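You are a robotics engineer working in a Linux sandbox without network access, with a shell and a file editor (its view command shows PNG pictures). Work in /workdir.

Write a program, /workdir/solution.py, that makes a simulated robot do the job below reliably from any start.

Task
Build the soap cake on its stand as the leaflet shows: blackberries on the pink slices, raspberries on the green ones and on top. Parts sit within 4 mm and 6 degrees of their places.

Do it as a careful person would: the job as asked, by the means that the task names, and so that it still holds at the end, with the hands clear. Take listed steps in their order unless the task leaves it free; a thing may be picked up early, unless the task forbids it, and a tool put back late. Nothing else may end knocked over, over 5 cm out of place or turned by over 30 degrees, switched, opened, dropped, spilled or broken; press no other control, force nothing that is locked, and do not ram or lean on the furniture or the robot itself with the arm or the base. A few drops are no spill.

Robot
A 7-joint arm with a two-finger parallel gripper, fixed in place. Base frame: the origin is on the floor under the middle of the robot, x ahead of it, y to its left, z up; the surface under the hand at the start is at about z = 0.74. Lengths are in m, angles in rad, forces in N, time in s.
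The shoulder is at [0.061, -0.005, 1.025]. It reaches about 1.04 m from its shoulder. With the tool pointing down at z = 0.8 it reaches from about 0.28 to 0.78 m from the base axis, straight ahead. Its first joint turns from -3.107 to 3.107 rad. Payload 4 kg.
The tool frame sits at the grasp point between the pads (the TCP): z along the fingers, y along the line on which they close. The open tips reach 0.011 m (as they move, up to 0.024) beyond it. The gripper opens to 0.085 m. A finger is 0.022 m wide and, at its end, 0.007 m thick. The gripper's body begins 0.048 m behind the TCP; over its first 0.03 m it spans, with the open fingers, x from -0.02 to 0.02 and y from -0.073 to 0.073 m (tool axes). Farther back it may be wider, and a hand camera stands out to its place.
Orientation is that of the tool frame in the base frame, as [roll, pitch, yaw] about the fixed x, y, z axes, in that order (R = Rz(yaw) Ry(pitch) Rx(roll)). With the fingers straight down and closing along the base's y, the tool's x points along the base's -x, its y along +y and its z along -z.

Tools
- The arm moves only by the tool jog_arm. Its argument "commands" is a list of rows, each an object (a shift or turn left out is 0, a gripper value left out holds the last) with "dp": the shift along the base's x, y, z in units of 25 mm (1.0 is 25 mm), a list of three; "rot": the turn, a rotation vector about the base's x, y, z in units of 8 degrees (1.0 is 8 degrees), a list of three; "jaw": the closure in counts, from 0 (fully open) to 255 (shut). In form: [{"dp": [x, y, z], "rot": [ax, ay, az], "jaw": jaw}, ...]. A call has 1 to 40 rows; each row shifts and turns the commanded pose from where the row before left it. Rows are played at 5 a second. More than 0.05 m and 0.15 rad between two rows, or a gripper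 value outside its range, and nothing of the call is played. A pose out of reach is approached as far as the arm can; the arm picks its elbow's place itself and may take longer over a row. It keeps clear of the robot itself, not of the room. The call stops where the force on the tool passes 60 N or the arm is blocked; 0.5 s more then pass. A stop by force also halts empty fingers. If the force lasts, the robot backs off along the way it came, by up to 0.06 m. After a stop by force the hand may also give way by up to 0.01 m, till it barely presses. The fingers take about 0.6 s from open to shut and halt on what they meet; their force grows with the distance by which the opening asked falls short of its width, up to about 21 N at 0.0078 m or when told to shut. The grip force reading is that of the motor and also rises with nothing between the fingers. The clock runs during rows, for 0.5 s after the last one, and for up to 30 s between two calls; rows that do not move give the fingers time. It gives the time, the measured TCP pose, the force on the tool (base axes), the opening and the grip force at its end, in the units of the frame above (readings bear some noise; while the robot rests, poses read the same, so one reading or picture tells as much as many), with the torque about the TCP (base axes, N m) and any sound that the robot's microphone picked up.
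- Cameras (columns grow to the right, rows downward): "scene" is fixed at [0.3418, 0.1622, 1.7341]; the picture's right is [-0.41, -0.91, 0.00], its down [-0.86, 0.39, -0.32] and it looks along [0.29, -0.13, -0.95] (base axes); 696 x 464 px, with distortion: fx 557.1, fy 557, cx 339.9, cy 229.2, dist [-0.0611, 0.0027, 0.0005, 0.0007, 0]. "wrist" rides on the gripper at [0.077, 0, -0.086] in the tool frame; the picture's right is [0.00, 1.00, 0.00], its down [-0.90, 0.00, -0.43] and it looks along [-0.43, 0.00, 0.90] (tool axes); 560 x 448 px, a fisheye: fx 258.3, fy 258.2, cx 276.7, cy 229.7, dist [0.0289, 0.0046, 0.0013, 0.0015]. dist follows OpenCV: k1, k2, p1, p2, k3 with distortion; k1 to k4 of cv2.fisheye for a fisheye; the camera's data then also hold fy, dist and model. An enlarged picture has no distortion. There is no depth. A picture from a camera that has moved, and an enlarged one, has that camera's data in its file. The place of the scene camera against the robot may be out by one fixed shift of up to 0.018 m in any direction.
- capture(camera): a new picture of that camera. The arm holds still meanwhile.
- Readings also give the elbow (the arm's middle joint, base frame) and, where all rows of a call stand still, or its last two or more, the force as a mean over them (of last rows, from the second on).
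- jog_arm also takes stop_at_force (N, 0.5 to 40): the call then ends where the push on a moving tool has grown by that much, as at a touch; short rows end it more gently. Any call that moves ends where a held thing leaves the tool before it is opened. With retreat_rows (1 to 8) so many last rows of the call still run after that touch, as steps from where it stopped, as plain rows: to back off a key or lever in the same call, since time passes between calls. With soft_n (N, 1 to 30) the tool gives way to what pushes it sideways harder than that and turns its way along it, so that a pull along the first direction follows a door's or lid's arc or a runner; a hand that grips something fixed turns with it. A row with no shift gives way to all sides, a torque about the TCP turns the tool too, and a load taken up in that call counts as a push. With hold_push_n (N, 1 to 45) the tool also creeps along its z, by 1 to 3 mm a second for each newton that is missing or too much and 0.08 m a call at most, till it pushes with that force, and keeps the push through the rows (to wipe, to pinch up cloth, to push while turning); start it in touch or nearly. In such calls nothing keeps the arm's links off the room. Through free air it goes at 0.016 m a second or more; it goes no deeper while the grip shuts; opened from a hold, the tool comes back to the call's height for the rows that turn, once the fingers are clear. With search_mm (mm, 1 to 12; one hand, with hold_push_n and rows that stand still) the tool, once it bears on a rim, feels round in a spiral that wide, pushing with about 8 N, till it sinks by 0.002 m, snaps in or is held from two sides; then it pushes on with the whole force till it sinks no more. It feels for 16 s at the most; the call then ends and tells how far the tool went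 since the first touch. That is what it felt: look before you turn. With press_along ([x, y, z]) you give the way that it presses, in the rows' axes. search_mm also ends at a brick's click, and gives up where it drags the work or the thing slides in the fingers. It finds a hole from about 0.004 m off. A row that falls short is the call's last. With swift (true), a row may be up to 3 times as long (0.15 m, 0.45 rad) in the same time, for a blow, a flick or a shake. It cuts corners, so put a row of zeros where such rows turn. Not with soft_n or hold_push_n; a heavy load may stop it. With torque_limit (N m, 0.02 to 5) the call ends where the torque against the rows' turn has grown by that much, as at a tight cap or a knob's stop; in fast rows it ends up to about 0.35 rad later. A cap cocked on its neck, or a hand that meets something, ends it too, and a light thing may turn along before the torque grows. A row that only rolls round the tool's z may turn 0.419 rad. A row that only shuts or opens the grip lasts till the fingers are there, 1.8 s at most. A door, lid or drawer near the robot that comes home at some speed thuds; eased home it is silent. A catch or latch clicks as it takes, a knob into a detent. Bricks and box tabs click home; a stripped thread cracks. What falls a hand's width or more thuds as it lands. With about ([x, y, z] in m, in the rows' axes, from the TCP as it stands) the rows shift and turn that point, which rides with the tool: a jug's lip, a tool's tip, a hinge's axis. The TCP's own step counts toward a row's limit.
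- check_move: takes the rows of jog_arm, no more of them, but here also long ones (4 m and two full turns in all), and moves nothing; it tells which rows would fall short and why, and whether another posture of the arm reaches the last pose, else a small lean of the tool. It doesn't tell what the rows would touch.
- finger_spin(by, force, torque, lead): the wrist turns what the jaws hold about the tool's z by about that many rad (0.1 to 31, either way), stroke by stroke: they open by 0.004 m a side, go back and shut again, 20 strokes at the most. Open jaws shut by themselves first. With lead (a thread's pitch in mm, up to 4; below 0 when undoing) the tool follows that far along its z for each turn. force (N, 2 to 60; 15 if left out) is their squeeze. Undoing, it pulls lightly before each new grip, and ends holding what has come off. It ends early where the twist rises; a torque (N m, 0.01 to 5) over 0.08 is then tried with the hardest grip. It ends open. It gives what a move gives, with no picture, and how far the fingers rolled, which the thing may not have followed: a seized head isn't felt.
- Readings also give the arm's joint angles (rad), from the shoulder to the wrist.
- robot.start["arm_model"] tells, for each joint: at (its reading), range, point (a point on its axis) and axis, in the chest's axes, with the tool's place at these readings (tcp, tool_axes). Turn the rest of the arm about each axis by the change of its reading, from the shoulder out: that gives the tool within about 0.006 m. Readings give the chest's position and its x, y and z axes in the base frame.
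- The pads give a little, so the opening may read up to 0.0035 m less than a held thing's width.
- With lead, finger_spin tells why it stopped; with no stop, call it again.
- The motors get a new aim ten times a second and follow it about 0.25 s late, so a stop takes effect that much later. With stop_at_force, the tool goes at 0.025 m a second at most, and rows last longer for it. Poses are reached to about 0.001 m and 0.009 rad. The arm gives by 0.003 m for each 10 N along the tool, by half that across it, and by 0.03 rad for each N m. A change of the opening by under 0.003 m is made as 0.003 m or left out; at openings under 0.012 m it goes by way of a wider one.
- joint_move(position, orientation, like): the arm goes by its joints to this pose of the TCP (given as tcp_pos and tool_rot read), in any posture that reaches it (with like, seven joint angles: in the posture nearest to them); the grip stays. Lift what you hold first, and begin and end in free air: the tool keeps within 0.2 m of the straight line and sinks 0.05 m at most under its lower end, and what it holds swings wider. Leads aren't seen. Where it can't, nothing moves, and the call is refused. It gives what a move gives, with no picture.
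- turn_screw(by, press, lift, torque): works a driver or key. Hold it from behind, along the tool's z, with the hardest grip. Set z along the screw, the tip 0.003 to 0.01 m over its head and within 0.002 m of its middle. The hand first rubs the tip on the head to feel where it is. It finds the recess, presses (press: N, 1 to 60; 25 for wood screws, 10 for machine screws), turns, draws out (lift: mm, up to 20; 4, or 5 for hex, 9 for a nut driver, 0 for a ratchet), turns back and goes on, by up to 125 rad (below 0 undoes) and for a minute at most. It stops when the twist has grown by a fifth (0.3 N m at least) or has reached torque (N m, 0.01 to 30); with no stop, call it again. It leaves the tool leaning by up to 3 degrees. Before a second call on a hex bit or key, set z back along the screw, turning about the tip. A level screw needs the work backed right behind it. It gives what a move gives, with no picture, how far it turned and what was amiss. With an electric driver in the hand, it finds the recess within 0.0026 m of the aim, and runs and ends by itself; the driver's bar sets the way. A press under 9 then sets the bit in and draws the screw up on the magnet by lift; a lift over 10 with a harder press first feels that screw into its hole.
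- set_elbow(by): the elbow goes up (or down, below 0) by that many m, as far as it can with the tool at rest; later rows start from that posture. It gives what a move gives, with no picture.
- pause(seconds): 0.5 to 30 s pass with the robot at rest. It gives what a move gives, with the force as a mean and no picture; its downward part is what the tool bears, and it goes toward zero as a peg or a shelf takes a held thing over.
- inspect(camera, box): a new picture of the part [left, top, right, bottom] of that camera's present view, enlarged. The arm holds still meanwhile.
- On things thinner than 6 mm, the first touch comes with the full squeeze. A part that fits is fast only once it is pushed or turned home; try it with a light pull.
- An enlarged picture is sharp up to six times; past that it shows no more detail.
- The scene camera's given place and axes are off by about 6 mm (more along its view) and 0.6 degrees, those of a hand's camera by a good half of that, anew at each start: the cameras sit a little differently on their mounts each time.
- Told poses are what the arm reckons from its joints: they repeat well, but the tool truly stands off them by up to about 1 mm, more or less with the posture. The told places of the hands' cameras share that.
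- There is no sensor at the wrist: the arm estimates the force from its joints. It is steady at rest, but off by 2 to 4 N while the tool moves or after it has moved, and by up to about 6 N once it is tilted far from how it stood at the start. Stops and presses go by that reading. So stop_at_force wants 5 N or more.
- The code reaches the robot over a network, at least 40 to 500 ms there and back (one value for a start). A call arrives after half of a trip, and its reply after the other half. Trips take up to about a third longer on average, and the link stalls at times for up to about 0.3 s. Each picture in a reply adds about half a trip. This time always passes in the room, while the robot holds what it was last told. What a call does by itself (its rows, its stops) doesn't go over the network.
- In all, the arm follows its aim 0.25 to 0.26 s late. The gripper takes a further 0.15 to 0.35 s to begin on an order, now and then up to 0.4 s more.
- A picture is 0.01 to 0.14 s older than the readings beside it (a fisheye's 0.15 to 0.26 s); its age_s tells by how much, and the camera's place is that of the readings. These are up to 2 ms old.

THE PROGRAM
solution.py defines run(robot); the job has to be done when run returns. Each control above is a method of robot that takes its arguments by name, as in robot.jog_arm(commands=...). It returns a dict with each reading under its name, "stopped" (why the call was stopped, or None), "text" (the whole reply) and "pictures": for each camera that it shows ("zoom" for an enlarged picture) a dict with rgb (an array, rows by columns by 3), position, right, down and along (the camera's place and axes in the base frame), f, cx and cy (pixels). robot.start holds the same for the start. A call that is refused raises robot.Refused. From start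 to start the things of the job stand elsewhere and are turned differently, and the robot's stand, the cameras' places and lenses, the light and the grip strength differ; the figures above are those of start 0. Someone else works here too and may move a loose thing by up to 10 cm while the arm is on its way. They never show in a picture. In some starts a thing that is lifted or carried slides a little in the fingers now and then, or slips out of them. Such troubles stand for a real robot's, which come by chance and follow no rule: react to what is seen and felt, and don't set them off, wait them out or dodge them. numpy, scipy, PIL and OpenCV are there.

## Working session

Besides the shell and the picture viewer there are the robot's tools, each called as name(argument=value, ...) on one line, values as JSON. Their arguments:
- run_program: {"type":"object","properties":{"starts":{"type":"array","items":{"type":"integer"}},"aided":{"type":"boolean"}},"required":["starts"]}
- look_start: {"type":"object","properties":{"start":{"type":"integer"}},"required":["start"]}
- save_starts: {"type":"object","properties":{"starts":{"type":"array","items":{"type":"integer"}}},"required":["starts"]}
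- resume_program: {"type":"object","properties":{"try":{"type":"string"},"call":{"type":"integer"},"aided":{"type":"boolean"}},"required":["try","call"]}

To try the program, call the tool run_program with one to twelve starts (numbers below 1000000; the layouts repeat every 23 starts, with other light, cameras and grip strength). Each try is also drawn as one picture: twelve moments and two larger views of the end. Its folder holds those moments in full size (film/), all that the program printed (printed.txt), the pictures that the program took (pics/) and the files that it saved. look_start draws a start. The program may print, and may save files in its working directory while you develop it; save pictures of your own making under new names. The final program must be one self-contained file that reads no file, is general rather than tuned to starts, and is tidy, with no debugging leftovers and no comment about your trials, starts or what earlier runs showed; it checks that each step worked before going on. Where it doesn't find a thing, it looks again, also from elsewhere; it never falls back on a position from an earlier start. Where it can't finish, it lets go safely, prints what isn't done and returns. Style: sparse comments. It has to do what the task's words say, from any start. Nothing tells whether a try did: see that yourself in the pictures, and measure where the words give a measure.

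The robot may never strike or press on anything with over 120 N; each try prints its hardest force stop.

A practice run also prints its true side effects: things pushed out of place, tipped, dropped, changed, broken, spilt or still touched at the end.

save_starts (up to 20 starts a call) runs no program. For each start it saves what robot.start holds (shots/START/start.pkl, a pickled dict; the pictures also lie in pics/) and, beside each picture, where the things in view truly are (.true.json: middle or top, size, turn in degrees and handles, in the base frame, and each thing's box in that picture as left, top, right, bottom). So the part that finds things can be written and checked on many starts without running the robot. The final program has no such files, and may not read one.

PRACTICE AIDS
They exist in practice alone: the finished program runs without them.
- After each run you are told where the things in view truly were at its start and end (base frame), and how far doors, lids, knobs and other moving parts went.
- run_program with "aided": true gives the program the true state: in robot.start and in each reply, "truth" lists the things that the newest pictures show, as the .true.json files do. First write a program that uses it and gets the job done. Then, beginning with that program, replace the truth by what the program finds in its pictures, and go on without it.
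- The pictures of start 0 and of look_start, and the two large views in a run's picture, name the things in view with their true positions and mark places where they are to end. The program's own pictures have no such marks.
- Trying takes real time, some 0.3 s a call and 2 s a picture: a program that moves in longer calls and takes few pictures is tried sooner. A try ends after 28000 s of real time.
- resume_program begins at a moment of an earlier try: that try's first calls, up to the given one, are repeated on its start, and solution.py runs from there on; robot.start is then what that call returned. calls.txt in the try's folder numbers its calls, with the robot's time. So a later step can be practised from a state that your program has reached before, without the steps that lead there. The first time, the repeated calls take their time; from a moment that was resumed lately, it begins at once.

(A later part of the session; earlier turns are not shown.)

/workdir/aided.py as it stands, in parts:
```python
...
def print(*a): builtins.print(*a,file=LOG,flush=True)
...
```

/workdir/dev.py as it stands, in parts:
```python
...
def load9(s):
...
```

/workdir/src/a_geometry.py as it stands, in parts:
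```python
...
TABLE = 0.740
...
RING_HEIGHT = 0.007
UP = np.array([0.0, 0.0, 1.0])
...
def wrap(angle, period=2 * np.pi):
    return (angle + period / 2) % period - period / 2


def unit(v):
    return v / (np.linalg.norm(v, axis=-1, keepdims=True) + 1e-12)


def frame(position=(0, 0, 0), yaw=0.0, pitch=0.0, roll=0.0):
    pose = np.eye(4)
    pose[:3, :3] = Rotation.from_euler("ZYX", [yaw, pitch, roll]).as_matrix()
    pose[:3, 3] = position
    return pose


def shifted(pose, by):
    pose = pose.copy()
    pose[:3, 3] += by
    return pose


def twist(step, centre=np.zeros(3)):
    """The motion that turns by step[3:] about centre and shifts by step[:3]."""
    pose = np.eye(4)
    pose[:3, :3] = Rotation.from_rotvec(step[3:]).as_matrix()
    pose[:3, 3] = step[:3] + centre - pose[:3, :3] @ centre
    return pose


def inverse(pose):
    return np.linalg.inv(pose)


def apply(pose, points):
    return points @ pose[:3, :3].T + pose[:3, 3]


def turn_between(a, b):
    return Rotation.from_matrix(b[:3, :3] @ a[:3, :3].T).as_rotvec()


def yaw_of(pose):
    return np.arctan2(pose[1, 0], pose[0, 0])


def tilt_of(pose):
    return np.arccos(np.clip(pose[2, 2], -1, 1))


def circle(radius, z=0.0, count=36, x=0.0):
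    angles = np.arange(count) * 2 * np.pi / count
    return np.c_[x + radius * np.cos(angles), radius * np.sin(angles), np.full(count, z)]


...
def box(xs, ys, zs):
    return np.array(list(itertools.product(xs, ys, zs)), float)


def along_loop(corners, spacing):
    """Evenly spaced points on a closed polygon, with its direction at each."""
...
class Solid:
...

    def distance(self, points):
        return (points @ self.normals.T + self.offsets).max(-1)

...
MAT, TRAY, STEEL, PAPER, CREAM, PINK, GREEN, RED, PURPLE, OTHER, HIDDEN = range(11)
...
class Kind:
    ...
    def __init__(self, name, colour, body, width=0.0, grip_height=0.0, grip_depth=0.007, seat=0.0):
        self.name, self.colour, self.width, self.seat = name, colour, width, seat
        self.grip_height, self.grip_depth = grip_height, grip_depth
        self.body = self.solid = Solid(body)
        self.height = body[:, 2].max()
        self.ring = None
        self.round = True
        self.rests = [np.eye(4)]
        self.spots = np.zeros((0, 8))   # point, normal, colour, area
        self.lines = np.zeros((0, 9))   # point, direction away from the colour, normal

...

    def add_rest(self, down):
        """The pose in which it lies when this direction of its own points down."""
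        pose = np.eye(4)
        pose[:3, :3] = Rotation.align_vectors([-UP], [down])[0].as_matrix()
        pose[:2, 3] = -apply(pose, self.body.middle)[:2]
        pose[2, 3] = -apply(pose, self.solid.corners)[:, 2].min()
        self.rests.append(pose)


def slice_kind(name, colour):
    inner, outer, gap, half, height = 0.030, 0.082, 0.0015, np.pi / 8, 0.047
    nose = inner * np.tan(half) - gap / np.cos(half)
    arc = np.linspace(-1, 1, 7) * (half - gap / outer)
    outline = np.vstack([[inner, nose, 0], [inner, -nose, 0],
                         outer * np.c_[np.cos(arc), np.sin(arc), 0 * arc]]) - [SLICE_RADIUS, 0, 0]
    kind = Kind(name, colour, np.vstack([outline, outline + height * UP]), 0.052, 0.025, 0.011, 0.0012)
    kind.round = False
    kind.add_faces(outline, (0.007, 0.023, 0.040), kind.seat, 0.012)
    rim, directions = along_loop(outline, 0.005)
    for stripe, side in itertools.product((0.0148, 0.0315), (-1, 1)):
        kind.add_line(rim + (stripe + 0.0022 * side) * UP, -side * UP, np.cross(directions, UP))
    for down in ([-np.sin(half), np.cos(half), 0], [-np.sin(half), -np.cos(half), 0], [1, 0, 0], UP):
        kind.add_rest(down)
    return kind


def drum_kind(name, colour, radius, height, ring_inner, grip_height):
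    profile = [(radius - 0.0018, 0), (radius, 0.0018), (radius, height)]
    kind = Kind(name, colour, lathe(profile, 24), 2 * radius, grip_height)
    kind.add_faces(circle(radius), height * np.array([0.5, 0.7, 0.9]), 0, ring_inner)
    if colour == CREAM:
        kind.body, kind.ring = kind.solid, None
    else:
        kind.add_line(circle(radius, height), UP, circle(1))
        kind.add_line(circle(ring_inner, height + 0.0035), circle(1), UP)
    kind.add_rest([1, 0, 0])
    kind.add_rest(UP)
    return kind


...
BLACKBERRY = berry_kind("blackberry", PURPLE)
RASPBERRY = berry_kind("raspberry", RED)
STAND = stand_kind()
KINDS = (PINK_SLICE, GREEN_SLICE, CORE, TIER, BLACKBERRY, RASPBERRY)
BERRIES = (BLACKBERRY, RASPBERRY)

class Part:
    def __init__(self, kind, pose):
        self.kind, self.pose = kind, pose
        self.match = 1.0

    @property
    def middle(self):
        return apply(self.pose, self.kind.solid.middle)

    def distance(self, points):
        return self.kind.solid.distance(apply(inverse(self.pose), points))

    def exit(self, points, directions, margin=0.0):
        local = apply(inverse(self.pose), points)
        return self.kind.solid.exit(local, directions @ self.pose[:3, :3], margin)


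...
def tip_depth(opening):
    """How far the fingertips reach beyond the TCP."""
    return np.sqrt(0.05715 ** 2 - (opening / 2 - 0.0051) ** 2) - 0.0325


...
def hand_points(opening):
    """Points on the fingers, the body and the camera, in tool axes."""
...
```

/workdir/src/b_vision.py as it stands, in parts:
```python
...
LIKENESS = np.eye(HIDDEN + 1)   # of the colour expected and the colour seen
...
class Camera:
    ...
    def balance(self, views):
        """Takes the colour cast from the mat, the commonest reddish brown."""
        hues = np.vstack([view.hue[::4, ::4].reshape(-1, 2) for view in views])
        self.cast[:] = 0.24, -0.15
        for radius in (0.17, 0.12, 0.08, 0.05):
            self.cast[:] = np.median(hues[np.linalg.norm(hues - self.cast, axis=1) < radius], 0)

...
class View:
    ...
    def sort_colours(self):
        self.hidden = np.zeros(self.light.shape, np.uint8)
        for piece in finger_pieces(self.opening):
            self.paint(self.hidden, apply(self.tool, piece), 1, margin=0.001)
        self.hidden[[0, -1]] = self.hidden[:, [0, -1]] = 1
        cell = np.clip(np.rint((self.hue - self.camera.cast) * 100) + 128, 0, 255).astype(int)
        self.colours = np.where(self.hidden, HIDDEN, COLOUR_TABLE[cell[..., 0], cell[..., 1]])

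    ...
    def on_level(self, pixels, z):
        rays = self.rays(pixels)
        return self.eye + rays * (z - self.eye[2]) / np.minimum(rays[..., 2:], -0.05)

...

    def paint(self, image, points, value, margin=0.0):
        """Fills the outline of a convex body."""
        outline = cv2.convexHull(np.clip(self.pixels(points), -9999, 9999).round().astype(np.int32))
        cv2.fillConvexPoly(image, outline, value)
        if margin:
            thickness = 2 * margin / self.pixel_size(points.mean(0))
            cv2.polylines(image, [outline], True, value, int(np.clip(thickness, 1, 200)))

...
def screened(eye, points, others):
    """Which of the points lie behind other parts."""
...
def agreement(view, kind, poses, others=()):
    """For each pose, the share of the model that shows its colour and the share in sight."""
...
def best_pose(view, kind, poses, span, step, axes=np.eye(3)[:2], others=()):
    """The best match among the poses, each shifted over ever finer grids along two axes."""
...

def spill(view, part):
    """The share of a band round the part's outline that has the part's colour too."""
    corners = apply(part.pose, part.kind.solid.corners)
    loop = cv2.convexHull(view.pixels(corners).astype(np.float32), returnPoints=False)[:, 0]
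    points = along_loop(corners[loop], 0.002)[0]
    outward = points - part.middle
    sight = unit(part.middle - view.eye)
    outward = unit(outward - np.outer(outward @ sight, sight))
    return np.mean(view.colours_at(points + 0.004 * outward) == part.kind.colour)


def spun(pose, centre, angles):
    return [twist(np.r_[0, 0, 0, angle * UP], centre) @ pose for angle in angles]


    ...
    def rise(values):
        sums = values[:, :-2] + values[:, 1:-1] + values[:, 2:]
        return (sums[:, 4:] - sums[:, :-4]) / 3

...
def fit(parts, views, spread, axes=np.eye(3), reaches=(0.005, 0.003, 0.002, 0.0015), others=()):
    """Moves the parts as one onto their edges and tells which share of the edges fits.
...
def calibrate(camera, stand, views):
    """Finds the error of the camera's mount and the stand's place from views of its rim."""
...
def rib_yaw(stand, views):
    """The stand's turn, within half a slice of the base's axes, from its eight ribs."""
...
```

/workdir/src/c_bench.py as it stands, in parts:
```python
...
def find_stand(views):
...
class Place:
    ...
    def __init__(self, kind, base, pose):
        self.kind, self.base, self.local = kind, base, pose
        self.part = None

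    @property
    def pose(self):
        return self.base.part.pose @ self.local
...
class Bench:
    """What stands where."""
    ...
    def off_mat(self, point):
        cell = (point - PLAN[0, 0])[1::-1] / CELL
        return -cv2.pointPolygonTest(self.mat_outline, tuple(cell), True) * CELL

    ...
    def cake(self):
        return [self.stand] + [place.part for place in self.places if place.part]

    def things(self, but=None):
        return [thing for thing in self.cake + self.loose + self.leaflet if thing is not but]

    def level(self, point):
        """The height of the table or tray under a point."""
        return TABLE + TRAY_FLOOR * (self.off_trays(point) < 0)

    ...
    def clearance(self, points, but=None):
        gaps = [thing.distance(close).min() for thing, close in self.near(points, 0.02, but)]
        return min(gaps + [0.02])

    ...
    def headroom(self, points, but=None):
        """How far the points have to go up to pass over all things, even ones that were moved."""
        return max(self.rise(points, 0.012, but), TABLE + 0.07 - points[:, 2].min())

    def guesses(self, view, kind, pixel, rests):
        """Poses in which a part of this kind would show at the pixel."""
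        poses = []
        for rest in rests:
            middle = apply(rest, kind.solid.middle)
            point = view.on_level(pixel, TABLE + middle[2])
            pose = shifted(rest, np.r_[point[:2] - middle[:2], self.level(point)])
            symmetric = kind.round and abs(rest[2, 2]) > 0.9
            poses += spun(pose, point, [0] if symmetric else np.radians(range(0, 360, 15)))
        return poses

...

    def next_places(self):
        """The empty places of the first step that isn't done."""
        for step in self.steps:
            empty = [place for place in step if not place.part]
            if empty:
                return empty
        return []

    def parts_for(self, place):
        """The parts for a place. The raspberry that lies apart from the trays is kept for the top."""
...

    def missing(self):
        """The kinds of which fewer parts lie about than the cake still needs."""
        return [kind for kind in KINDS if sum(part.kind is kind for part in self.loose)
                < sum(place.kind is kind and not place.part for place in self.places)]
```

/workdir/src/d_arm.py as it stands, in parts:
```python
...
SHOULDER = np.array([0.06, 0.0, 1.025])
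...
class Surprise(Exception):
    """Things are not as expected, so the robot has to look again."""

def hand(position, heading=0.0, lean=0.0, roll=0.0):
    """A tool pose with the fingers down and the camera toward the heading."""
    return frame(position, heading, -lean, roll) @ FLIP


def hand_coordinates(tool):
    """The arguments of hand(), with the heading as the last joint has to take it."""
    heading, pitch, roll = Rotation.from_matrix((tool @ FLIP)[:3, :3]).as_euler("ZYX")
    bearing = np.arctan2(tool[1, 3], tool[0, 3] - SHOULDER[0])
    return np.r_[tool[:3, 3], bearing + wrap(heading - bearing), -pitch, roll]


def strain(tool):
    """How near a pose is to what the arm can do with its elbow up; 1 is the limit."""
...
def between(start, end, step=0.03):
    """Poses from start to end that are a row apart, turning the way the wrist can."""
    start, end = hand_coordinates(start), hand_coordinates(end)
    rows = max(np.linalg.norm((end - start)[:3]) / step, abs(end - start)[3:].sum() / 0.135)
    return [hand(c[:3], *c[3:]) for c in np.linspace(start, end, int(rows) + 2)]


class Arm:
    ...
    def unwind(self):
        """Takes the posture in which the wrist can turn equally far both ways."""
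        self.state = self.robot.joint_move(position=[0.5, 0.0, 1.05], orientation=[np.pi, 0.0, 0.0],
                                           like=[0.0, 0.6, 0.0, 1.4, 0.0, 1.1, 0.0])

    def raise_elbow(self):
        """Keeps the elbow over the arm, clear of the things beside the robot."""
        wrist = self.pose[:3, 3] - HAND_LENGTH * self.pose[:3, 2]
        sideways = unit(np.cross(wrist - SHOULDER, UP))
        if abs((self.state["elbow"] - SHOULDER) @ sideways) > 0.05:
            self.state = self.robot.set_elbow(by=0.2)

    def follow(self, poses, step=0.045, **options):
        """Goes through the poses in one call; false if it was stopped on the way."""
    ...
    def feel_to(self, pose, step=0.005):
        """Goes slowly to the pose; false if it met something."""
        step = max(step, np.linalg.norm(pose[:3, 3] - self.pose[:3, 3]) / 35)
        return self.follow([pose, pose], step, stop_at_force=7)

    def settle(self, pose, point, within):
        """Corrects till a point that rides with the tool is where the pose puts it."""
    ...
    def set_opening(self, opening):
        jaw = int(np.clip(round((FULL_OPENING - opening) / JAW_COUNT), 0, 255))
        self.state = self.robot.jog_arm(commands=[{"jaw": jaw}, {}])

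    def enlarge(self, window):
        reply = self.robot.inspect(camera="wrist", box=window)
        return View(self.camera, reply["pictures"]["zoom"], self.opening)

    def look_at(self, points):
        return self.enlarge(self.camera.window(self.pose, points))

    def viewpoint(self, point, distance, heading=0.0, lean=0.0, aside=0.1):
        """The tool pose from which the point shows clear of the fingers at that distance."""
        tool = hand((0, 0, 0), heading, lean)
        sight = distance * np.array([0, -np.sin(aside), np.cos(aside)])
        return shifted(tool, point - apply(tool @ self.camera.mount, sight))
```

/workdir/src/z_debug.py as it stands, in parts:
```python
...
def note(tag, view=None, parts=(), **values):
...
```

View /workdir/tmp/a.png

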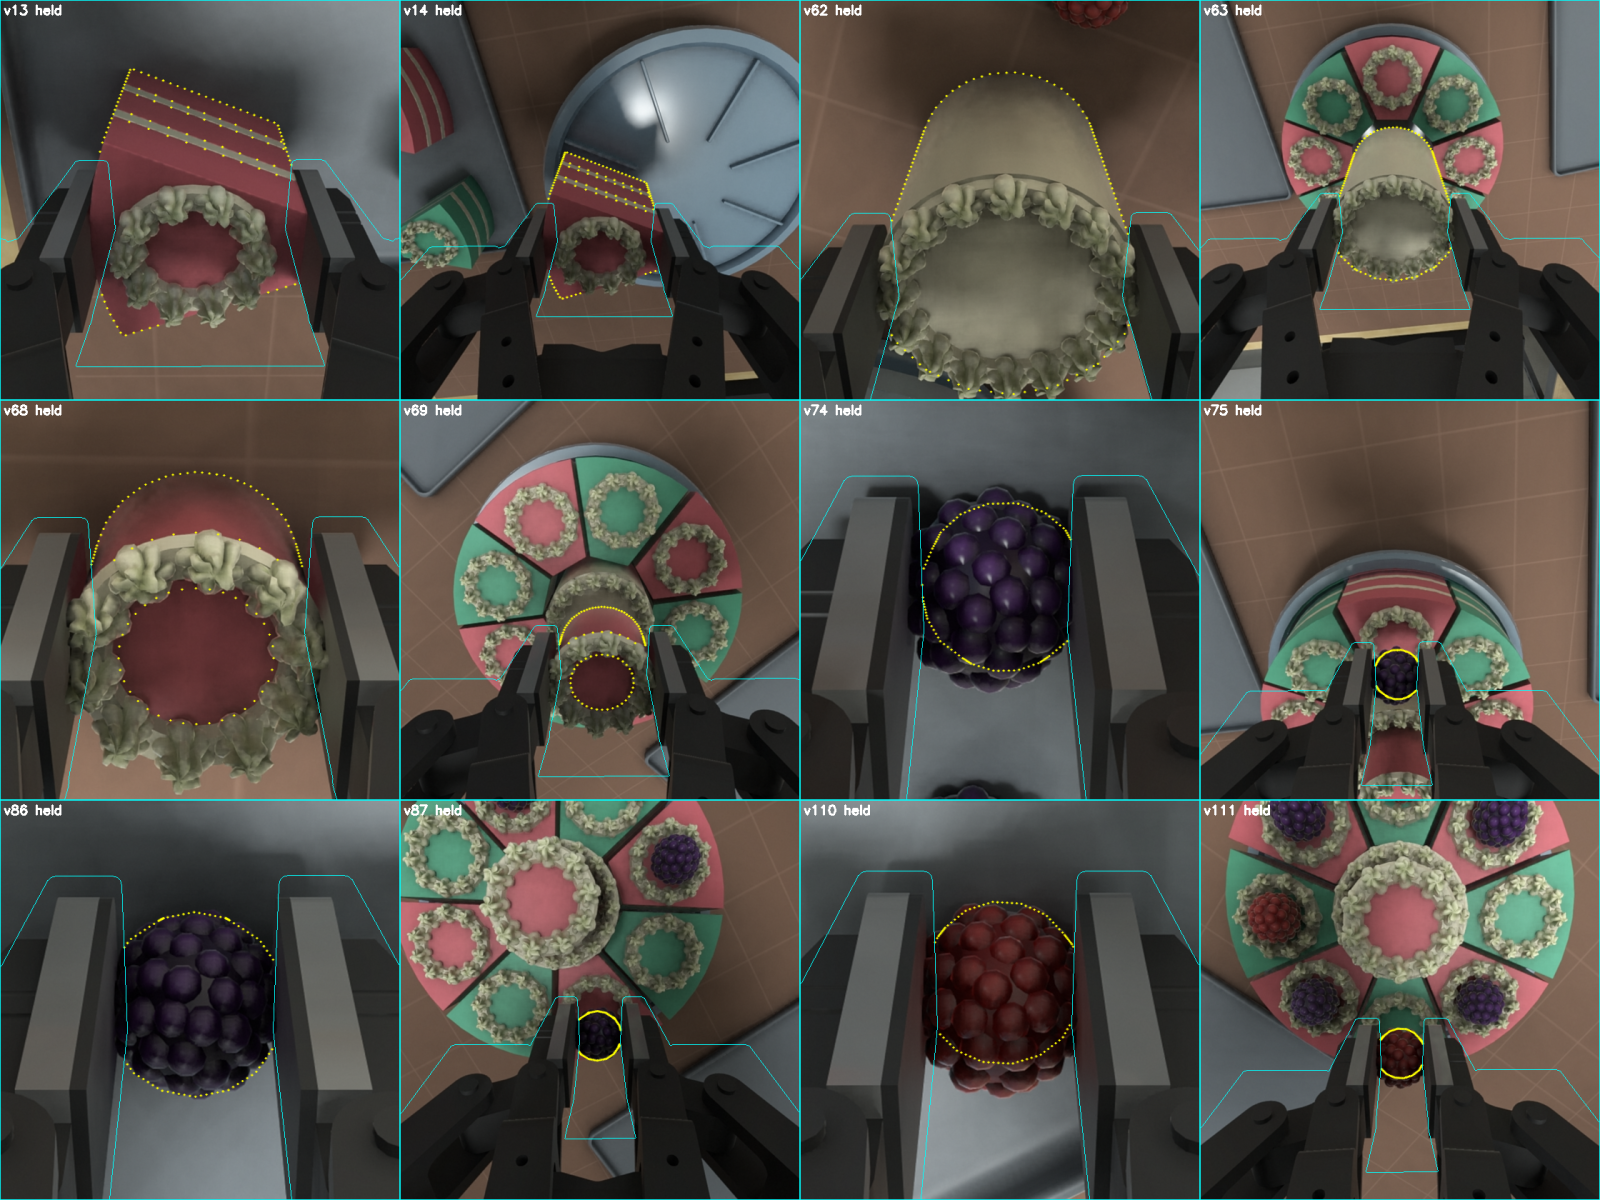

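```bash
cd /workdir && python - <<'E'
p='/workdir/src/a_geometry.py'; s=open(p).read()
a=s.index('    def add_rest(self'); b=s.index('def slice_kind')
s=s[:a].rstrip()+'\n\n\n'+s[b:]
s=s.replace('''        self.rests = [np.eye(4)]
''','')
s=s.replace('''    for down in ([-np.sin(half), np.cos(half), 0], [-np.sin(half), -np.cos(half), 0], [1, 0, 0], UP):
        kind.add_rest(down)
''','')
s=s.replace('''    kind.add_rest([1, 0, 0])
    kind.add_rest(UP)
''','')
s=s.replace('''    def distance(self, points):
        return self.kind.solid.distance(''','''    @property
    def corners(self):
        return apply(self.pose, self.kind.solid.corners)

    def distance(self, points):
        return self.kind.solid.distance(''')
s=s.replace("BERRIES = (BLACKBERRY, RASPBERRY)","SLICES, BERRIES = KINDS[:2], KINDS[4:]")
open(p,'w').write(s)

p='/workdir/src/b_vision.py'; s=open(p).read()
s=s.replace('''    corners = apply(part.pose, part.kind.solid.corners)
    loop = cv2.convexHull(view.pixels(corners).astype(np.float32), returnPoints=False)[:, 0]
    points = along_loop(corners[loop], 0.002)[0]
''','''    points = along_loop(view.silhouette(part.corners), 0.002)[0]
''')
s=s.replace('''    loop = cv2.convexHull(view.pixels(corners).astype(np.float32), returnPoints=False)[:, 0]
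    points, directions = along_loop(corners[loop], kind.body.radius / 18)
''','''    points, directions = along_loop(view.silhouette(corners), kind.body.radius / 18)
''')
s=s.replace('''    def paint(self, image''','''    def silhouette(self, corners):
        return corners[cv2.convexHull(self.pixels(corners).astype(np.float32), returnPoints=False)[:, 0]]

    def paint(self, image''')
s=s.replace('''def spill(view, part):''','''def any_poses(views, kind, centre):
    """Poses near the centre, any way up, that match all the views well."""
    random = np.random.default_rng(0)
    turning = kind not in BERRIES

    def scatter(poses, count, shift, turn):
        poses = np.repeat(poses, count, axis=0)
        middles = poses[:, :3, :3] @ kind.solid.middle + poses[:, :3, 3]
        turns = Rotation.from_rotvec(random.normal(0, turn * turning, (len(poses), 3))).as_matrix()
        poses[:, :3, :3] = turns @ poses[:, :3, :3]
        poses[:, :3, 3] = random.normal(middles, shift) - poses[:, :3, :3] @ kind.solid.middle
        return poses.reshape(-1, count, 4, 4)

    start = frame(centre - kind.solid.middle)[None]
    poses = np.vstack([scatter(start, 2000, 0.005, 9)[0], spun(start[0], centre, np.arange(0, 6.2, 0.2))])
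    tried = poses[:, None]
    for keep, scale in ((60, 1), (40, 0.7), (25, 0.5), (15, 0.35), (10, 0.25), (8, 0.15), (6, 0)):
        results = [agreement(view, kind, tried.reshape(-1, 4, 4)) for view in views]
        scores = sum(share * (0.7 + 0.3 * seen) for share, seen in results).reshape(len(tried), -1)
        best = np.argsort(-scores.max(1))[:keep]
        poses = tried[best, scores[best].argmax(1)]
        tried = np.hstack([poses[:, None], scatter(poses, 50, 0.005 * scale, 0.22 * scale)])
    return poses


def colour_share(views, part, others=()):
    """The share of the part in sight that shows its colours, and the most of it that a view shows."""
    share, seen = np.array([agreement(view, part.kind, part.pose[None], others) for view in views])[..., 0].T
    return np.average(share, weights=seen + 1e-6), seen.max()


def spill(view, part):''')
open(p,'w').write(s)

p='/workdir/src/c_bench.py'; s=open(p).read()
a=s.index('    def guesses(self'); b=s.index('    def next_places')
s=s[:a]+'''    def free_spot(self, near):
        """A place on the mat or a tray with room for a part and the hand."""
        spots = box(np.arange(0.42, 0.67, 0.02), np.arange(-0.3, 0.31, 0.02), [TABLE + 0.008])
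        room = np.min([thing.distance(spots) for thing in self.things()]
                      + [rim.distance(spots) + 0.04 for rim in self.rims]
                      + [[0.04 - self.off_mat(spot) for spot in spots]], axis=0)
        spot = spots[(np.minimum(room, 0.1) - 0.04 * np.linalg.norm(spots - near, axis=1)).argmax()]
        return np.r_[spot[:2], self.level(spot)]

    def explained(self, view, known):
        """The pixels whose colour is that of a known thing there."""
        pixels = np.zeros(view.colours.shape, bool)
        for thing in self.cake[1:] + self.leaflet + known:
            if apply(inverse(view.pose), thing.middle)[2] > 0.05:
                inside = np.zeros(view.colours.shape, np.uint8)
                view.paint(inside, thing.corners, 1, margin=0.002)
                alike = LIKENESS[np.unique(thing.kind.spots[:, 6]).astype(int)].sum(0) > 0.5
                pixels |= (inside > 0) & (alike[view.colours] | (thing in self.leaflet))
        return pixels

    def meet(self, view, pixel):
        """Where a part that shows at the pixel would lie: on the cake or on the table."""
        points = view.on_level(pixel, np.arange(0.16, 0.014, -0.005)[:, None] + TABLE)
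        gaps = np.min([thing.distance(points) for thing in self.cake], axis=0)
        return next(iter(points[gaps < 0.008]), points[-1])

    def patches(self, view, colour, known):
        """The middles of the patches of a colour that no known thing accounts for, largest first."""
        size = {PURPLE: 0.012, RED: 0.012, CREAM: 0.04}.get(colour, 0.03)
        width = int(size * view.f / (view.eye[2] - TABLE))
        mask = ((view.colours == colour) & ~self.explained(view, known)).astype(np.uint8)
        mask = cv2.morphologyEx(mask, cv2.MORPH_OPEN, np.ones((3, 3)))
        if colour != CREAM:
            mask = cv2.morphologyEx(mask, cv2.MORPH_CLOSE, np.ones((width // 2 | 1,) * 2))
        density = cv2.GaussianBlur(mask.astype(np.float32), (0, 0), 0.4 * width)
        middles = []
        for _ in range(10):
            _, top, _, pixel = cv2.minMaxLoc(density)
            if top < 0.25:
                break
            cv2.circle(density, pixel, int(1.3 * width), 0, -1)
            if self.off_mat(view.on_level(np.array(pixel), TABLE + 0.02)) < 0.04:
                middles.append(np.array(pixel))
        return middles

    def identify(self, view, kind, pixel):
        """The part of this kind, upright on the table, that best matches a patch of colour."""
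        point = view.on_level(pixel, TABLE + kind.solid.middle[2])
        poses = [frame(np.r_[point[:2], self.level(point)], yaw)
                 for yaw in ([0] if kind.round else np.radians(range(0, 360, 15)))]
        pose, score = best_pose(view, kind, poses, 0.4 * kind.body.radius, 0.1 * kind.body.radius)
        part = Part(kind, pose)
        part.match = 0.0
        if score > 0.5:
            edges = fit([part], [view], np.array([0.005, 0.005, 0, 0, 0, 0.1]), reaches=(0.004, 0.003))
            share, seen = colour_share([view], part)
            part.match = share * (0.5 + 0.5 * edges) * min(1, 0.2 + seen) * (1 - spill(view, part))
        return part

    def take_stock(self, view, least):
        """Brings the list of loose parts up to date with the upright ones that a view shows."""
        for part in list(self.loose):
            share, seen = colour_share([view], part, self.things(but=part))
            if share < 0.3 and seen > 0.6:
                self.loose.remove(part)
        for colour in (GREEN, PINK, PURPLE, RED, CREAM):
            for pixel in self.patches(view, colour, [part for part in self.loose if part.match > 0.85]):
                found = [self.identify(view, kind, pixel) for kind in KINDS if kind.colour == colour]
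                part = max(found, key=lambda part: part.match)
                if part.match > least:
                    self.add(part)

    def add(self, part):
        """Lists a loose part unless something surer is in its place."""
        rivals = [thing for thing in self.things()
                  if thing.distance(part.middle) < 0.003 or part.distance(thing.middle) < 0.003]
        if all(rival in self.loose and rival.match < part.match for rival in rivals):
            self.loose = [other for other in self.loose if other not in rivals] + [part]

'''+s[b:]
s=s.replace('''        self.part = None

    @property
    def pose(self):''','''        self.part, self.tries = None, 0

    @property
    def pose(self):''')
open(p,'w').write(s)

p='/workdir/src/d_arm.py'; s=open(p).read()
s=s.replace('''def hand(position''','''class Stuck(Exception):
    """The robot knows no way to go on."""


def hand(position''')
s=s.replace('''def hand_coordinates(tool):''','''def bearing(point):
    return np.arctan2(point[1], point[0] - SHOULDER[0])


def hand_coordinates(tool):''')
s=s.replace('''    bearing = np.arctan2(tool[1, 3], tool[0, 3] - SHOULDER[0])
    return np.r_[tool[:3, 3], bearing + wrap(heading - bearing), -pitch, roll]''','''    ahead = bearing(tool[:3, 3])
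    return np.r_[tool[:3, 3], ahead + wrap(heading - ahead), -pitch, roll]''')
a=s.index('    def viewpoint(self')
s=s[:a]+'''    def viewpoint(self, point, distance, heading, lean):
        """A tool pose, leaning back toward the robot, from which the point shows clear of the fingers."""
        tool = hand((0, 0, 0), bearing(point) + heading)
        tool = shifted(tool, point - apply(tool @ self.camera.mount, distance * unit(np.array([0, -0.1, 1]))))
        axis = np.cross(unit((point - SHOULDER) * [1, 1, 0]), UP)
        return twist(np.r_[0, 0, 0, lean * axis], point) @ tool


'''
open(p,'w').write(s)
E
cat > src/e_plan.py <<'E'
# ---------------------------------------------------------------- planning grips

HOVER, PLAY, RELEASE = 0.07, 0.012, 0.008
TURNS = np.radians(range(0, 360, 20))


def closing_turns(kind):
    return TURNS if kind.round else (-np.pi / 2, np.pi / 2)


def top_grips(kind):
    """Tool poses, in the part's axes, that hold it from above, each with a cost."""
    leans = (0, 0.15, 0.3, 0.45, 0.6) if kind.round else (0, -0.15, 0.15, -0.3, 0.3)
    for turn, lean in itertools.product(closing_turns(kind), leans):
        aside = 0.009 * np.sin(lean)
        depth = (kind.grip_depth - (0.011 - abs(aside)) * abs(np.sin(lean))) / np.cos(lean)
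        pads = hand((kind.grip_height + kind.grip_depth) * UP, turn, lean)
        yield pads @ frame((aside, 0, depth - tip_depth(kind.width))), 3 * abs(lean)


def slanting_grips(kind):
    """Tool poses that hold a part by its middle from any side, for one that has fallen over."""
    leans = np.radians(range(0, 360, 15))
    for turn, lean, depth in itertools.product(closing_turns(kind), leans, (0.008, 0.002, -0.003)):
        pads = hand(kind.solid.middle, turn, lean)
        yield pads @ frame((0, 0, depth - tip_depth(kind.width))), 3 - 200 * depth


def way_out(tool):
    """The steepest way along which open fingers leave a part."""
    return unit(UP - tool[2, 1] * tool[:3, 1])


class Planner:
    def __init__(self, bench, camera):
        self.bench, self.camera = bench, camera

    def effort(self, part, pose, grip, play):
        """How awkward it is to hold the part so at this pose; infinite where it can't be done."""
        tool = pose @ grip
        if tool[2, 2] > -0.3:
            return np.inf
        reach = max(strain(tool), strain(shifted(tool, HOVER * way_out(tool))))
        if reach > 1:
            return np.inf
        points = apply(tool, np.vstack([hand_points(part.kind.width + more) for more in (0, play)]))
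        gap = self.bench.clearance(points, but=part)
        if gap < 0.0004 or points[:, 2].min() < self.bench.level(pose[:3, 3]) + 0.001:
            return np.inf
        eye = (tool @ self.camera.mount)[:3, 3]
        hidden = screened(eye, apply(pose, part.kind.body.corners), self.bench.things(but=part)).mean()
        return reach ** 2 + reach ** 8 + 0.004 / gap + 2 * hidden

    def seat(self, part, grip, places):
        """The least effort of setting the part in one of the places, that place and the pose in it."""
        best = np.inf, None, None
        if grip[2, 2] > -0.75:
            return best
        above = 0.0
        if part.kind in BERRIES:
            above = max(RING_HEIGHT + 0.0012 - apply(grip, hand_points(part.kind.width))[:, 2].min(), 0)
        for place, turn in itertools.product(places, TURNS if part.kind.round else [0]):
            pose = frame(above * UP, turn)
            effort = self.effort(part, place.pose @ pose, grip, RELEASE)
            if effort < best[0]:
                best = effort, place, pose
        return best

    def rest(self, part, grip, spot):
        """The least effort of setting the part down at a spot, upright if it can be, and that pose."""
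        best = np.inf, None
        for tilt, yaw in itertools.product((0, np.pi / 2, -np.pi / 2), TURNS):
            if tilt and best[0] < 20:
                break
            pose = frame(spot, yaw) @ twist(np.r_[0, 0, 0, tilt * grip[:3, 1]])
            pose = shifted(pose, (spot[2] - apply(pose, part.kind.solid.corners)[:, 2].min()) * UP)
            effort = self.effort(part, pose, grip, RELEASE) + 20 * abs(tilt)
            if not part.kind.round:
                effort += 2 * abs(np.sin(yaw - bearing(spot)))
            if effort < best[0]:
                best = effort, pose
        return best

    def possible_grips(self, parts, family):
        options = [(self.effort(part, part.pose, grip, PLAY) + cost, part, grip)
                   for part in parts for grip, cost in family(part.kind)]
        return sorted((option for option in options if option[0] < np.inf), key=lambda option: option[0])

    def choose(self, places):
        """The part to take next and the grip on it.

        Where none can go straight to its place, one is to be set down better, or else one in its way."""
        parts = self.bench.parts_for(places[0])
        options = self.possible_grips(parts, top_grips)
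        totals = [effort + self.seat(part, grip, places)[0] for effort, part, grip in options[:10]]
        if min(totals, default=np.inf) == np.inf:
            fallen = [part for part in parts if tilt_of(part.pose) > 0.3]
            options = options[:10] + self.possible_grips(fallen, slanting_grips)[:60]
            options = options or self.possible_grips(self.bench.neighbours(parts), top_grips)[:10]
            totals = [effort + self.rest(part, grip, self.bench.free_spot(part.middle))[0]
                      for effort, part, grip in options]
        if min(totals, default=np.inf) == np.inf:
            raise Stuck(f"no {places[0].kind.name} can be taken")
        return options[np.argmin(totals)][1:]


E
rm src/e_job.py; cat > src/f_job.py <<'E'
# ---------------------------------------------------------------- the job

LOOKOUTS = [(0.46, 0.15), (0.62, 0.32), (0.70, 0.05), (0.64, -0.28), (0.46, -0.25)]
MORE_LOOKOUTS = [(0.56, -0.08), (0.70, -0.14), (0.69, 0.22), (0.52, 0.42), (0.40, 0.30), (0.40, 0.0),
                 (0.52, -0.38)]
OVERVIEW = [117, 50, 437, 370]
LOOKOUT_HEIGHT, CAMERA_DOWN = 1.05, 0.44
TOLERANCE, TURN_TOLERANCE = 0.004, np.radians(6)


def ball(centre, radius):
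    return centre + radius * np.vstack([np.eye(3), -np.eye(3)])


class Job:
    def __init__(self, robot):
        self.arm = Arm(robot)
        self.bench = self.planner = None
        self.held = self.in_hand = None
        self.unchecked = False

    # -- moving and looking

    def outline(self):
        """Points on the hand and on what it holds, in tool axes."""
        points = hand_points(self.arm.opening)
        if self.held:
            points = np.vstack([points, apply(self.in_hand, self.held.kind.solid.corners)])
        return points

    def check_hold(self):
        if self.held and self.arm.opening < self.held.kind.width - 0.005:
            name, self.held, self.unchecked = self.held.kind.name, None, True
            raise Surprise(f"the {name} slipped out of the fingers")

    def travel(self, goal):
        """Goes straight up, over all things and straight down to the goal."""
        path = between(self.arm.pose, goal)
        heights = np.array([pose[2, 3] for pose in path])
        if self.bench:
            outline = self.outline()
            heights += [self.bench.headroom(apply(pose, outline)) for pose in path]
        apart = abs(np.arange(len(path)) - np.arange(len(path))[:, None])
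        heights = (heights - 0.02 * np.maximum(apart - 1, 0)).max(1)
        path = [shifted(pose, (z - pose[2, 3]) * UP) for pose, z in zip(path, heights)]
        path = path[:1] + path + [path[-1], goal, goal]
        for leg in np.array_split(path, len(path) // 20 + 1):
            self.arm.raise_elbow()
            arrived = self.arm.follow(list(leg))
            self.check_hold()
            if not arrived:
                raise Surprise(f"the arm was stopped: {self.arm.state['stopped']}")

    def overview(self, spot):
        self.travel(hand((*spot, LOOKOUT_HEIGHT), 0, CAMERA_DOWN))
        return self.arm.enlarge(OVERVIEW)

    def look_round(self, point, radius):
        """Views of a place from three sides."""
        arm, views = self.arm, []
        first = np.copysign(2.0, wrap(hand_coordinates(arm.pose)[3] - bearing(point)))
        for heading in (first, 0, -first):
            for lean in (0, 0.15, 0.3, 0.45, 0.6):
                tool = arm.viewpoint(point, 0.12 + radius, heading, lean)
                tool = shifted(tool, self.bench.headroom(apply(tool, self.outline())) * UP)
                if strain(tool) < 1:
                    self.travel(tool)
                    views.append(arm.look_at(ball(point, radius)))
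                    break
        return views

    # -- finding things

    def prepare(self):
        """Looks the bench over and, on the stand's rim, finds how the camera sits."""
        arm = self.arm
        arm.unwind()
        views = [self.overview(spot) for spot in LOOKOUTS]
        arm.camera.balance(views)
        for view in views:
            view.sort_colours()
        stand = find_stand(views)
        centre = stand.pose[:3, 3] + STAND.height * UP
        close = []
        for distance, heading, lean in ((0.26, 0, 0), (0.22, -1.7, 0), (0.2, 0, CAMERA_DOWN), (0.2, 0, -0.1),
                                        (0.22, 1.7, 0)):
            self.travel(arm.viewpoint(centre, distance, heading, lean))
            close.append(arm.look_at(centre + circle(0.115)))
        edges = calibrate(arm.camera, stand, close)
        stand.pose = frame(stand.pose[:3, 3], rib_yaw(stand, close))
        note("calibrated", close[0], [stand], edges=edges, yaw=np.degrees(yaw_of(stand.pose)))
        if edges < 0.4:
            raise Stuck("the stand is not to be seen")
        for view in views:
            view.sort_colours()
        self.bench = Bench(stand, views)
        self.planner = Planner(self.bench, arm.camera)
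        for view in views:
            self.bench.take_stock(view, 0.6)

    def search(self, kind):
        """Looks from more and more places till enough parts of a kind are found."""
        bench, here, tried = self.bench, self.arm.pose[:2, 3], []
        for spot in sorted(LOOKOUTS, key=lambda spot: np.linalg.norm(spot - here)) + MORE_LOOKOUTS:
            if not bench.lacks(kind):
                return
            view = self.overview(spot)
            bench.take_stock(view, 0.8)
            note("search", view, bench.loose, kind=kind.name, lacks=bench.lacks(kind))
            for pixel in bench.patches(view, kind.colour, bench.loose):
                point = bench.meet(view, pixel)
                if bench.lacks(kind) and all(np.linalg.norm(point - other) > 0.03 for other in tried):
                    tried.append(point)
                    self.locate(kind, point)
        if bench.lacks(kind):
            raise Stuck(f"a {kind.name} is not to be found")

    def locate(self, kind, point):
        """Finds a part near a point, however it lies."""
        bench = self.bench
        views = self.look_round(point, kind.solid.radius + 0.035)
        rays = []
        for view in views:
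            view.colours[bench.explained(view, bench.loose)] = HIDDEN
            pixels = np.argwhere(view.colours == kind.colour)[:, ::-1]
            if len(pixels) > 100:
                rays.append((view.eye, unit(view.rays(np.median(pixels, axis=0)))))
        if len(rays) < 2:
            return
        across = [np.eye(3) - np.outer(ray, ray) for _, ray in rays]
        centre = np.linalg.solve(sum(across), sum(a @ eye for a, (eye, _) in zip(across, rays)))
        parts = [Part(kind, pose) for pose in any_poses(views, kind, centre)]
        for view in views:
            view.sort_colours()
        for part in parts:
            spread = np.array([0.004] * 3 + [0.1 * (kind not in BERRIES)] * 3)
            edges = fit([part], views, spread, others=bench.things()[1:])
            part.match = colour_share(views, part, bench.things()[1:])[0] * (0.4 + 0.6 * edges)
        part = max(parts, key=lambda part: part.match)
        note("locate", views[0], [part], match=part.match, tilt=np.degrees(tilt_of(part.pose)))
        if part.match > 0.6:
            bench.add(part)

    def sight(self, part, span):
        """Finds a loose part anew from close by."""
        kind, others = part.kind, self.bench.things(but=part)
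        view = self.arm.look_at(ball(part.middle, kind.solid.radius + span))
        turning = not kind.round or tilt_of(part.pose) > 0.3
        turns = np.radians([-16, -8, 0, 8, 16]) if turning else [0]
        part.pose = best_pose(view, kind, spun(part.pose, part.middle, turns), span, span / 4, others=others)[0]
        edges = fit([part], [view], np.array([0.003, 0.003, 0, 0, 0, 0.1 * turning]), others=others)
        share = colour_share([view], part, others)[0]
        note("sight", view, [part], share=share, edges=edges)
        if share < 0.65 or edges < 0.4:
            self.bench.loose.remove(part)
            raise Surprise(f"the {kind.name} is not where it was")

    def sight_held(self, view):
        """Finds how the held part sits in the fingers.

        Its distance shows only in its size, so that is corrected only where it has clearly changed."""
        part, others = self.held, self.bench.things()
        part.pose = view.tool @ self.in_hand
        before = part.pose
        middle = part.middle
        sight, closing = unit(middle - view.eye), view.tool[:3, 1]
        axes = np.array([unit(np.cross(closing, sight)), closing, sight])
        start = best_pose(view, part.kind, [part.pose], 0.009, 0.003, axes[:2] * [[1], [0]], others)[0]
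        start = start if np.linalg.norm(start - part.pose) > 0.003 else part.pose
        pitch = 0.05 * (part.kind not in BERRIES)
        free = None
        for depth in (0.004, 0)[part.kind in BERRIES:]:
            part.pose = start
            edges = fit([part], [view], np.array([0.004, 0.001, depth, 0, pitch, 0]), axes.T, others=others)
            free = (part.middle - middle) @ sight * 1000 if depth else free
            if abs((part.middle - middle) @ sight) > 0.00014 / part.kind.width:
                break
        self.in_hand = inverse(view.tool) @ part.pose
        note("held", view, [part], edges=edges, share=colour_share([view], part, others)[0], free=free,
             shift=(part.middle - middle) @ view.tool[:3, :3] * 1000,
             pitch=np.degrees(turn_between(before, part.pose) @ closing))

    def sight_cake(self, views):
        """Finds where the cake stands as seen from here."""
        bench = self.bench
        before = bench.stand.pose
        guides = [Part(part.kind, part.pose) for part in bench.cake if part.kind in (STAND, *SLICES)]
        others = [thing for thing in bench.things() + [self.held] if thing and thing.kind not in (STAND, *SLICES)]
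        others += [thing for thing in bench.loose + [self.held] if thing and thing.kind in SLICES]
        edges = fit(guides, views, np.array([0.002, 0.002, 0.0001, 0, 0, 0]), others=others)
        shift = (guides[0].pose - before)[:3, 3]
        shift[2] = 0.5 * (guides[0].pose[2, 3] + TABLE) - before[2, 3]
        for part in bench.cake:
            part.pose = shifted(part.pose, shift)
        note("cake", views[0], guides, edges=edges, shift=shift * 1000)

    # -- checking

    def measure(self, place, views):
        """The part in a place as the views show it, and how much of the tolerance it uses."""
        kind, others = place.kind, self.bench.things(but=place.part)
        part = Part(kind, place.part.pose)
        part.pose = best_pose(views[0], kind, [part.pose], 0.009, 0.003, others=others)[0] if kind in BERRIES \
            else part.pose
        height = 0.002 if len(views) > 1 or kind in SLICES else 0
        tilt = 0.02 * (kind not in BERRIES)
        edges = fit([part], views, np.array([0.003, 0.003, height, tilt, tilt, 0.03 * (kind in SLICES)]),
                    others=others)
        share, seen = colour_share(views, part, others)
        part.match = share * (0.4 + 0.6 * edges)
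        distance, angle = place.miss(part.pose)
        note("measure", views[0], [part], n=len(views), edges=edges, share=share, seen=seen,
             miss=(inverse(place.pose) @ part.pose)[:3, 3] * 1000, angle=np.degrees(angle))
        if share < 0.55 and seen > 0.15:
            return part, np.inf
        return part, max(distance / TOLERANCE, angle / TURN_TOLERANCE)

    def check_cake(self):
        """Looks at the cake from all sides; what is not in its place counts as loose again."""
        bench = self.bench
        views = self.look_round(bench.stand.pose[:3, 3] + 0.09 * UP, 0.1)
        self.sight_cake(views)
        for place in bench.places:
            if not place.part:
                continue
            part, used = self.measure(place, views) if place.base.part else (place.part, np.inf)
            if used < min(0.5 + 0.15 * place.tries, 1.1):
                place.part.pose = shifted(place.pose, (part.pose - place.pose)[:3, 3] * [0.5, 0.5, 0])
                place.tries = 9
            else:
                note("misplaced", views[0], [part], used=used)
                place.part = None
                if used < np.inf and part.match > 0.6:
                    bench.loose.append(part)
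        self.unchecked = False

    # -- handling

    def pick(self, part, grip):
        arm, kind = self.arm, part.kind

        def tool(height):
            return shifted(part.pose @ grip, height * way_out(part.pose @ grip))

        self.travel(tool(HOVER))
        arm.set_opening(kind.width + PLAY)
        self.sight(part, 0.012)
        for height in (HOVER / 2, 0):
            if not arm.feel_to(tool(height)):
                arm.follow([tool(HOVER)] * 2)
                self.bench.loose.remove(part)
                raise Surprise("the fingers met something")
            self.sight(part, 0.006)
        arm.settle(tool(0), np.zeros(3), 0.0012)
        arm.set_opening(0)
        self.bench.loose.remove(part)
        if abs(arm.opening - kind.width) > 0.003:
            note("bad grip", opening=arm.opening)
            arm.set_opening(kind.width + PLAY)
            arm.follow([tool(HOVER)] * 2)
            raise Surprise(f"the {kind.name} is not held well")
        meant, seen = inverse(grip), inverse(arm.pose) @ part.pose
        middle = apply(meant, kind.solid.middle)
        slack = np.r_[apply(seen, kind.solid.middle) - middle, turn_between(meant, seen)]
        self.held, self.in_hand = part, twist(slack * [1, 0, 1, 0, 1, 0], middle) @ meant
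        note("gripped", opening=arm.opening, slack=slack[:3] * 1000, lean=np.arccos(-grip[2, 2]))

    def let_go(self):
        """Opens a little and lifts the hand off the part."""
        arm, part = self.arm, self.held
        part.pose = arm.pose @ self.in_hand
        arm.set_opening(part.kind.width + RELEASE)
        self.held = None
        arm.follow([shifted(arm.pose, 0.04 * UP)] * 2, 0.015)
        return part

    def put(self, place, seat):
        """Sets the held part in its place; false if it would not go in."""
        arm, part = self.arm, self.held

        def tool(height):
            return shifted(place.pose @ seat @ inverse(self.in_hand), height * UP)

        body = apply(place.pose @ seat, part.kind.body.corners)
        entry = self.bench.rise(body + 0.003 * UP, 0.003) + 0.003
        self.travel(tool(entry + 0.012))
        for _ in range(3):
            view = arm.look_at(np.vstack([ball(arm.pose[:3, 3], 0.03), place.pose[:3, 3] + circle(0.09)]))
            self.sight_held(view)
            self.sight_cake([view])
            if self.planner.effort(part, place.pose @ seat, inverse(self.in_hand), RELEASE) == np.inf:
                return False
            foot = self.in_hand[:3, 3]
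            clear = arm.settle(tool(entry), foot, 0.0007)
            if clear and part.kind in SLICES:
                clear = arm.settle(tool(0.007), foot, 0.0005)
            if clear:
                arm.feel_to(tool(0 if part.kind in BERRIES else -0.001), 0.002)
            self.check_hold()
            short = (arm.pose - tool(0))[:3, 3]
            note("put", short=short * 1000, entry=entry * 1000)
            if short[2] < 0.0025:
                break
            arm.follow([tool(entry + 0.012)] * 2, 0.015)
            self.check_hold()
        else:
            return False
        place.part = self.let_go()
        place.part.pose = place.pose
        place.tries = place.tries % 9 + 1
        view = arm.look_at(place.pose[:3, 3] + circle(0.08))
        self.sight_cake([view])
        step_done = all(other.part for other in self.bench.places if other.kind is place.kind and other.base.kind is place.base.kind)
        self.unchecked = self.measure(place, [view])[1] > 0.65 or step_done
        return True

    def set_aside(self):
        """Stands the held part on a free spot."""
        arm, part = self.arm, self.held
        spot = self.bench.free_spot(arm.pose[:3, 3])
        pose = self.planner.rest(part, inverse(self.in_hand), spot)[1]
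        if pose is None:
            raise Stuck(f"there is no room to set the {part.kind.name} down")
        self.travel(shifted(pose @ inverse(self.in_hand), HOVER * UP))
        self.sight_held(arm.look_at(ball(arm.pose[:3, 3], 0.05)))
        tool = pose @ inverse(self.in_hand)
        lowest = apply(tool, self.outline())[:, 2].min()
        if arm.feel_to(shifted(tool, (spot[2] + 0.008 - lowest) * UP)):
            arm.feel_to(shifted(tool, (spot[2] - 0.002 - lowest) * UP), 0.002)
        self.check_hold()
        self.let_go()
        note("aside", None, [part], tilt=np.degrees(tilt_of(part.pose)))
        if tilt_of(part.pose) < 0.2:
            part.pose = frame(np.r_[part.pose[:2, 3], spot[2]], yaw_of(part.pose))
            self.bench.loose.append(part)

    def advance(self, places):
        """Does the next thing that is due."""
        if self.held:
            places = [place for place in places if place.kind is self.held.kind]
            _, place, seat = self.planner.seat(self.held, inverse(self.in_hand), places)
            if not (place and self.put(place, seat)):
                self.set_aside()
        elif self.unchecked:
            self.check_cake()
        else:
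            self.search(places[0].kind)
            self.pick(*self.planner.choose(places))

    def build(self):
        for _ in range(150):
            places = self.bench.next_places()
            if not (places or self.unchecked):
                return
            try:
                self.advance(places)
            except Surprise as surprise:
                note("surprise", why=str(surprise))
        raise Stuck("too many tries")

    def finish(self):
        """Puts down what is still held and takes the hand clear."""
        if self.held:
            self.set_aside()
        self.overview(LOOKOUTS[0])


def run(robot):
    job = Job(robot)
    try:
        job.prepare()
        job.build()
    except Stuck as problem:
        print("Not done:", problem)
        note("stuck", why=str(problem))
    job.finish()
E
python - <<'E'
p='/workdir/src/c_bench.py'; s=open(p).read()
a=s.index('    def missing(self')
s=s[:a]+'''    def neighbours(self, parts):
        return [other for other in self.loose if other not in parts
                and any(np.linalg.norm(other.middle - part.middle) < 0.09 for part in parts)]

    def lacks(self, kind):
        """Whether fewer parts of a kind are known to lie about than the cake still needs."""
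        needed = sum(place.kind is kind and not place.part for place in self.places)
        return sum(part.kind is kind for part in self.loose) < needed


'''
open(p,'w').write(s)
E
./mk.sh; cat > t2.py <<'E'
from dev import *
for s in range(12):
    D,cam,V,st,t=load9(s); V=V[:5]
    for v in V: v.sort_colours()
    t0=time.time(); B=Bench(st,V)
    for v in V: B.take_stock(v,0.6)
    T=list({tuple(t['centre']):t for t in D['truth']}.values()); err=[]
    for p in B.loose:
        u=min(T,key=lambda t:np.linalg.norm(np.array(t['centre'])-p.middle)); e=np.array(u['centre'])[:2]-p.pose[:2,3]
        if np.linalg.norm(e)<0.02: err.append([np.linalg.norm(e)*1000,0 if p.kind.round else abs(wrap(np.degrees(yaw_of(p.pose))-u['yaw'],360))])
    print(s,len(B.loose),[k.name for k in KINDS if B.lacks(k)],np.max(err,0),np.sort([p.match for p in B.loose])[:3],round(time.time()-t0,1),B.free_spot(st.middle))
E
python t2.py
```

```text
1588 solution.py
0 19 [] [2.89 3.15] [0.86 0.86 0.87] 4.3 [0.42 0.26 0.74]
1 19 [] [5.46 4.65] [0.83 0.85 0.86] 3.8 [ 0.42 -0.06  0.74]
2 19 [] [4.9  2.24] [0.88 0.88 0.88] 4.8 [ 0.42 -0.06  0.74]
3 18 ['tier'] [3.18 2.56] [0.88 0.91 0.92] 2.7 [0.42 0.2  0.74]
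4 19 [] [3.78 4.42] [0.87 0.88 0.9 ] 3.1 [0.42 0.24 0.74]
5 19 [] [4.38 1.55] [0.83 0.83 0.84] 5.2 [0.42 0.04 0.74]
6 19 [] [4.12 3.59] [0.85 0.87 0.88] 3.6 [0.42 0.1  0.74]
7 19 [] [2.93 3.94] [0.86 0.89 0.89] 4.6 [0.42 0.26 0.74]
8 19 [] [3.6  2.87] [0.86 0.86 0.86] 4.1 [ 0.42 -0.02  0.74]
9 19 [] [3.1 3.7] [0.82 0.87 0.88] 4.0 [ 0.42 -0.04  0.74]
10 19 [] [3.32 3.19] [0.86 0.89 0.9 ] 4.8 [0.42 0.26 0.74]
11 19 [] [4.22 1.62] [0.85 0.86 0.87] 4.5 [ 0.42 -0.06  0.74]
```

```bash
cd /workdir && wc -l src/*.py
```

```text
  292 src/a_geometry.py
  342 src/b_vision.py
  271 src/c_bench.py
  121 src/d_arm.py
  106 src/e_plan.py
  376 src/f_job.py
   80 src/z_debug.py
 1588 total
```

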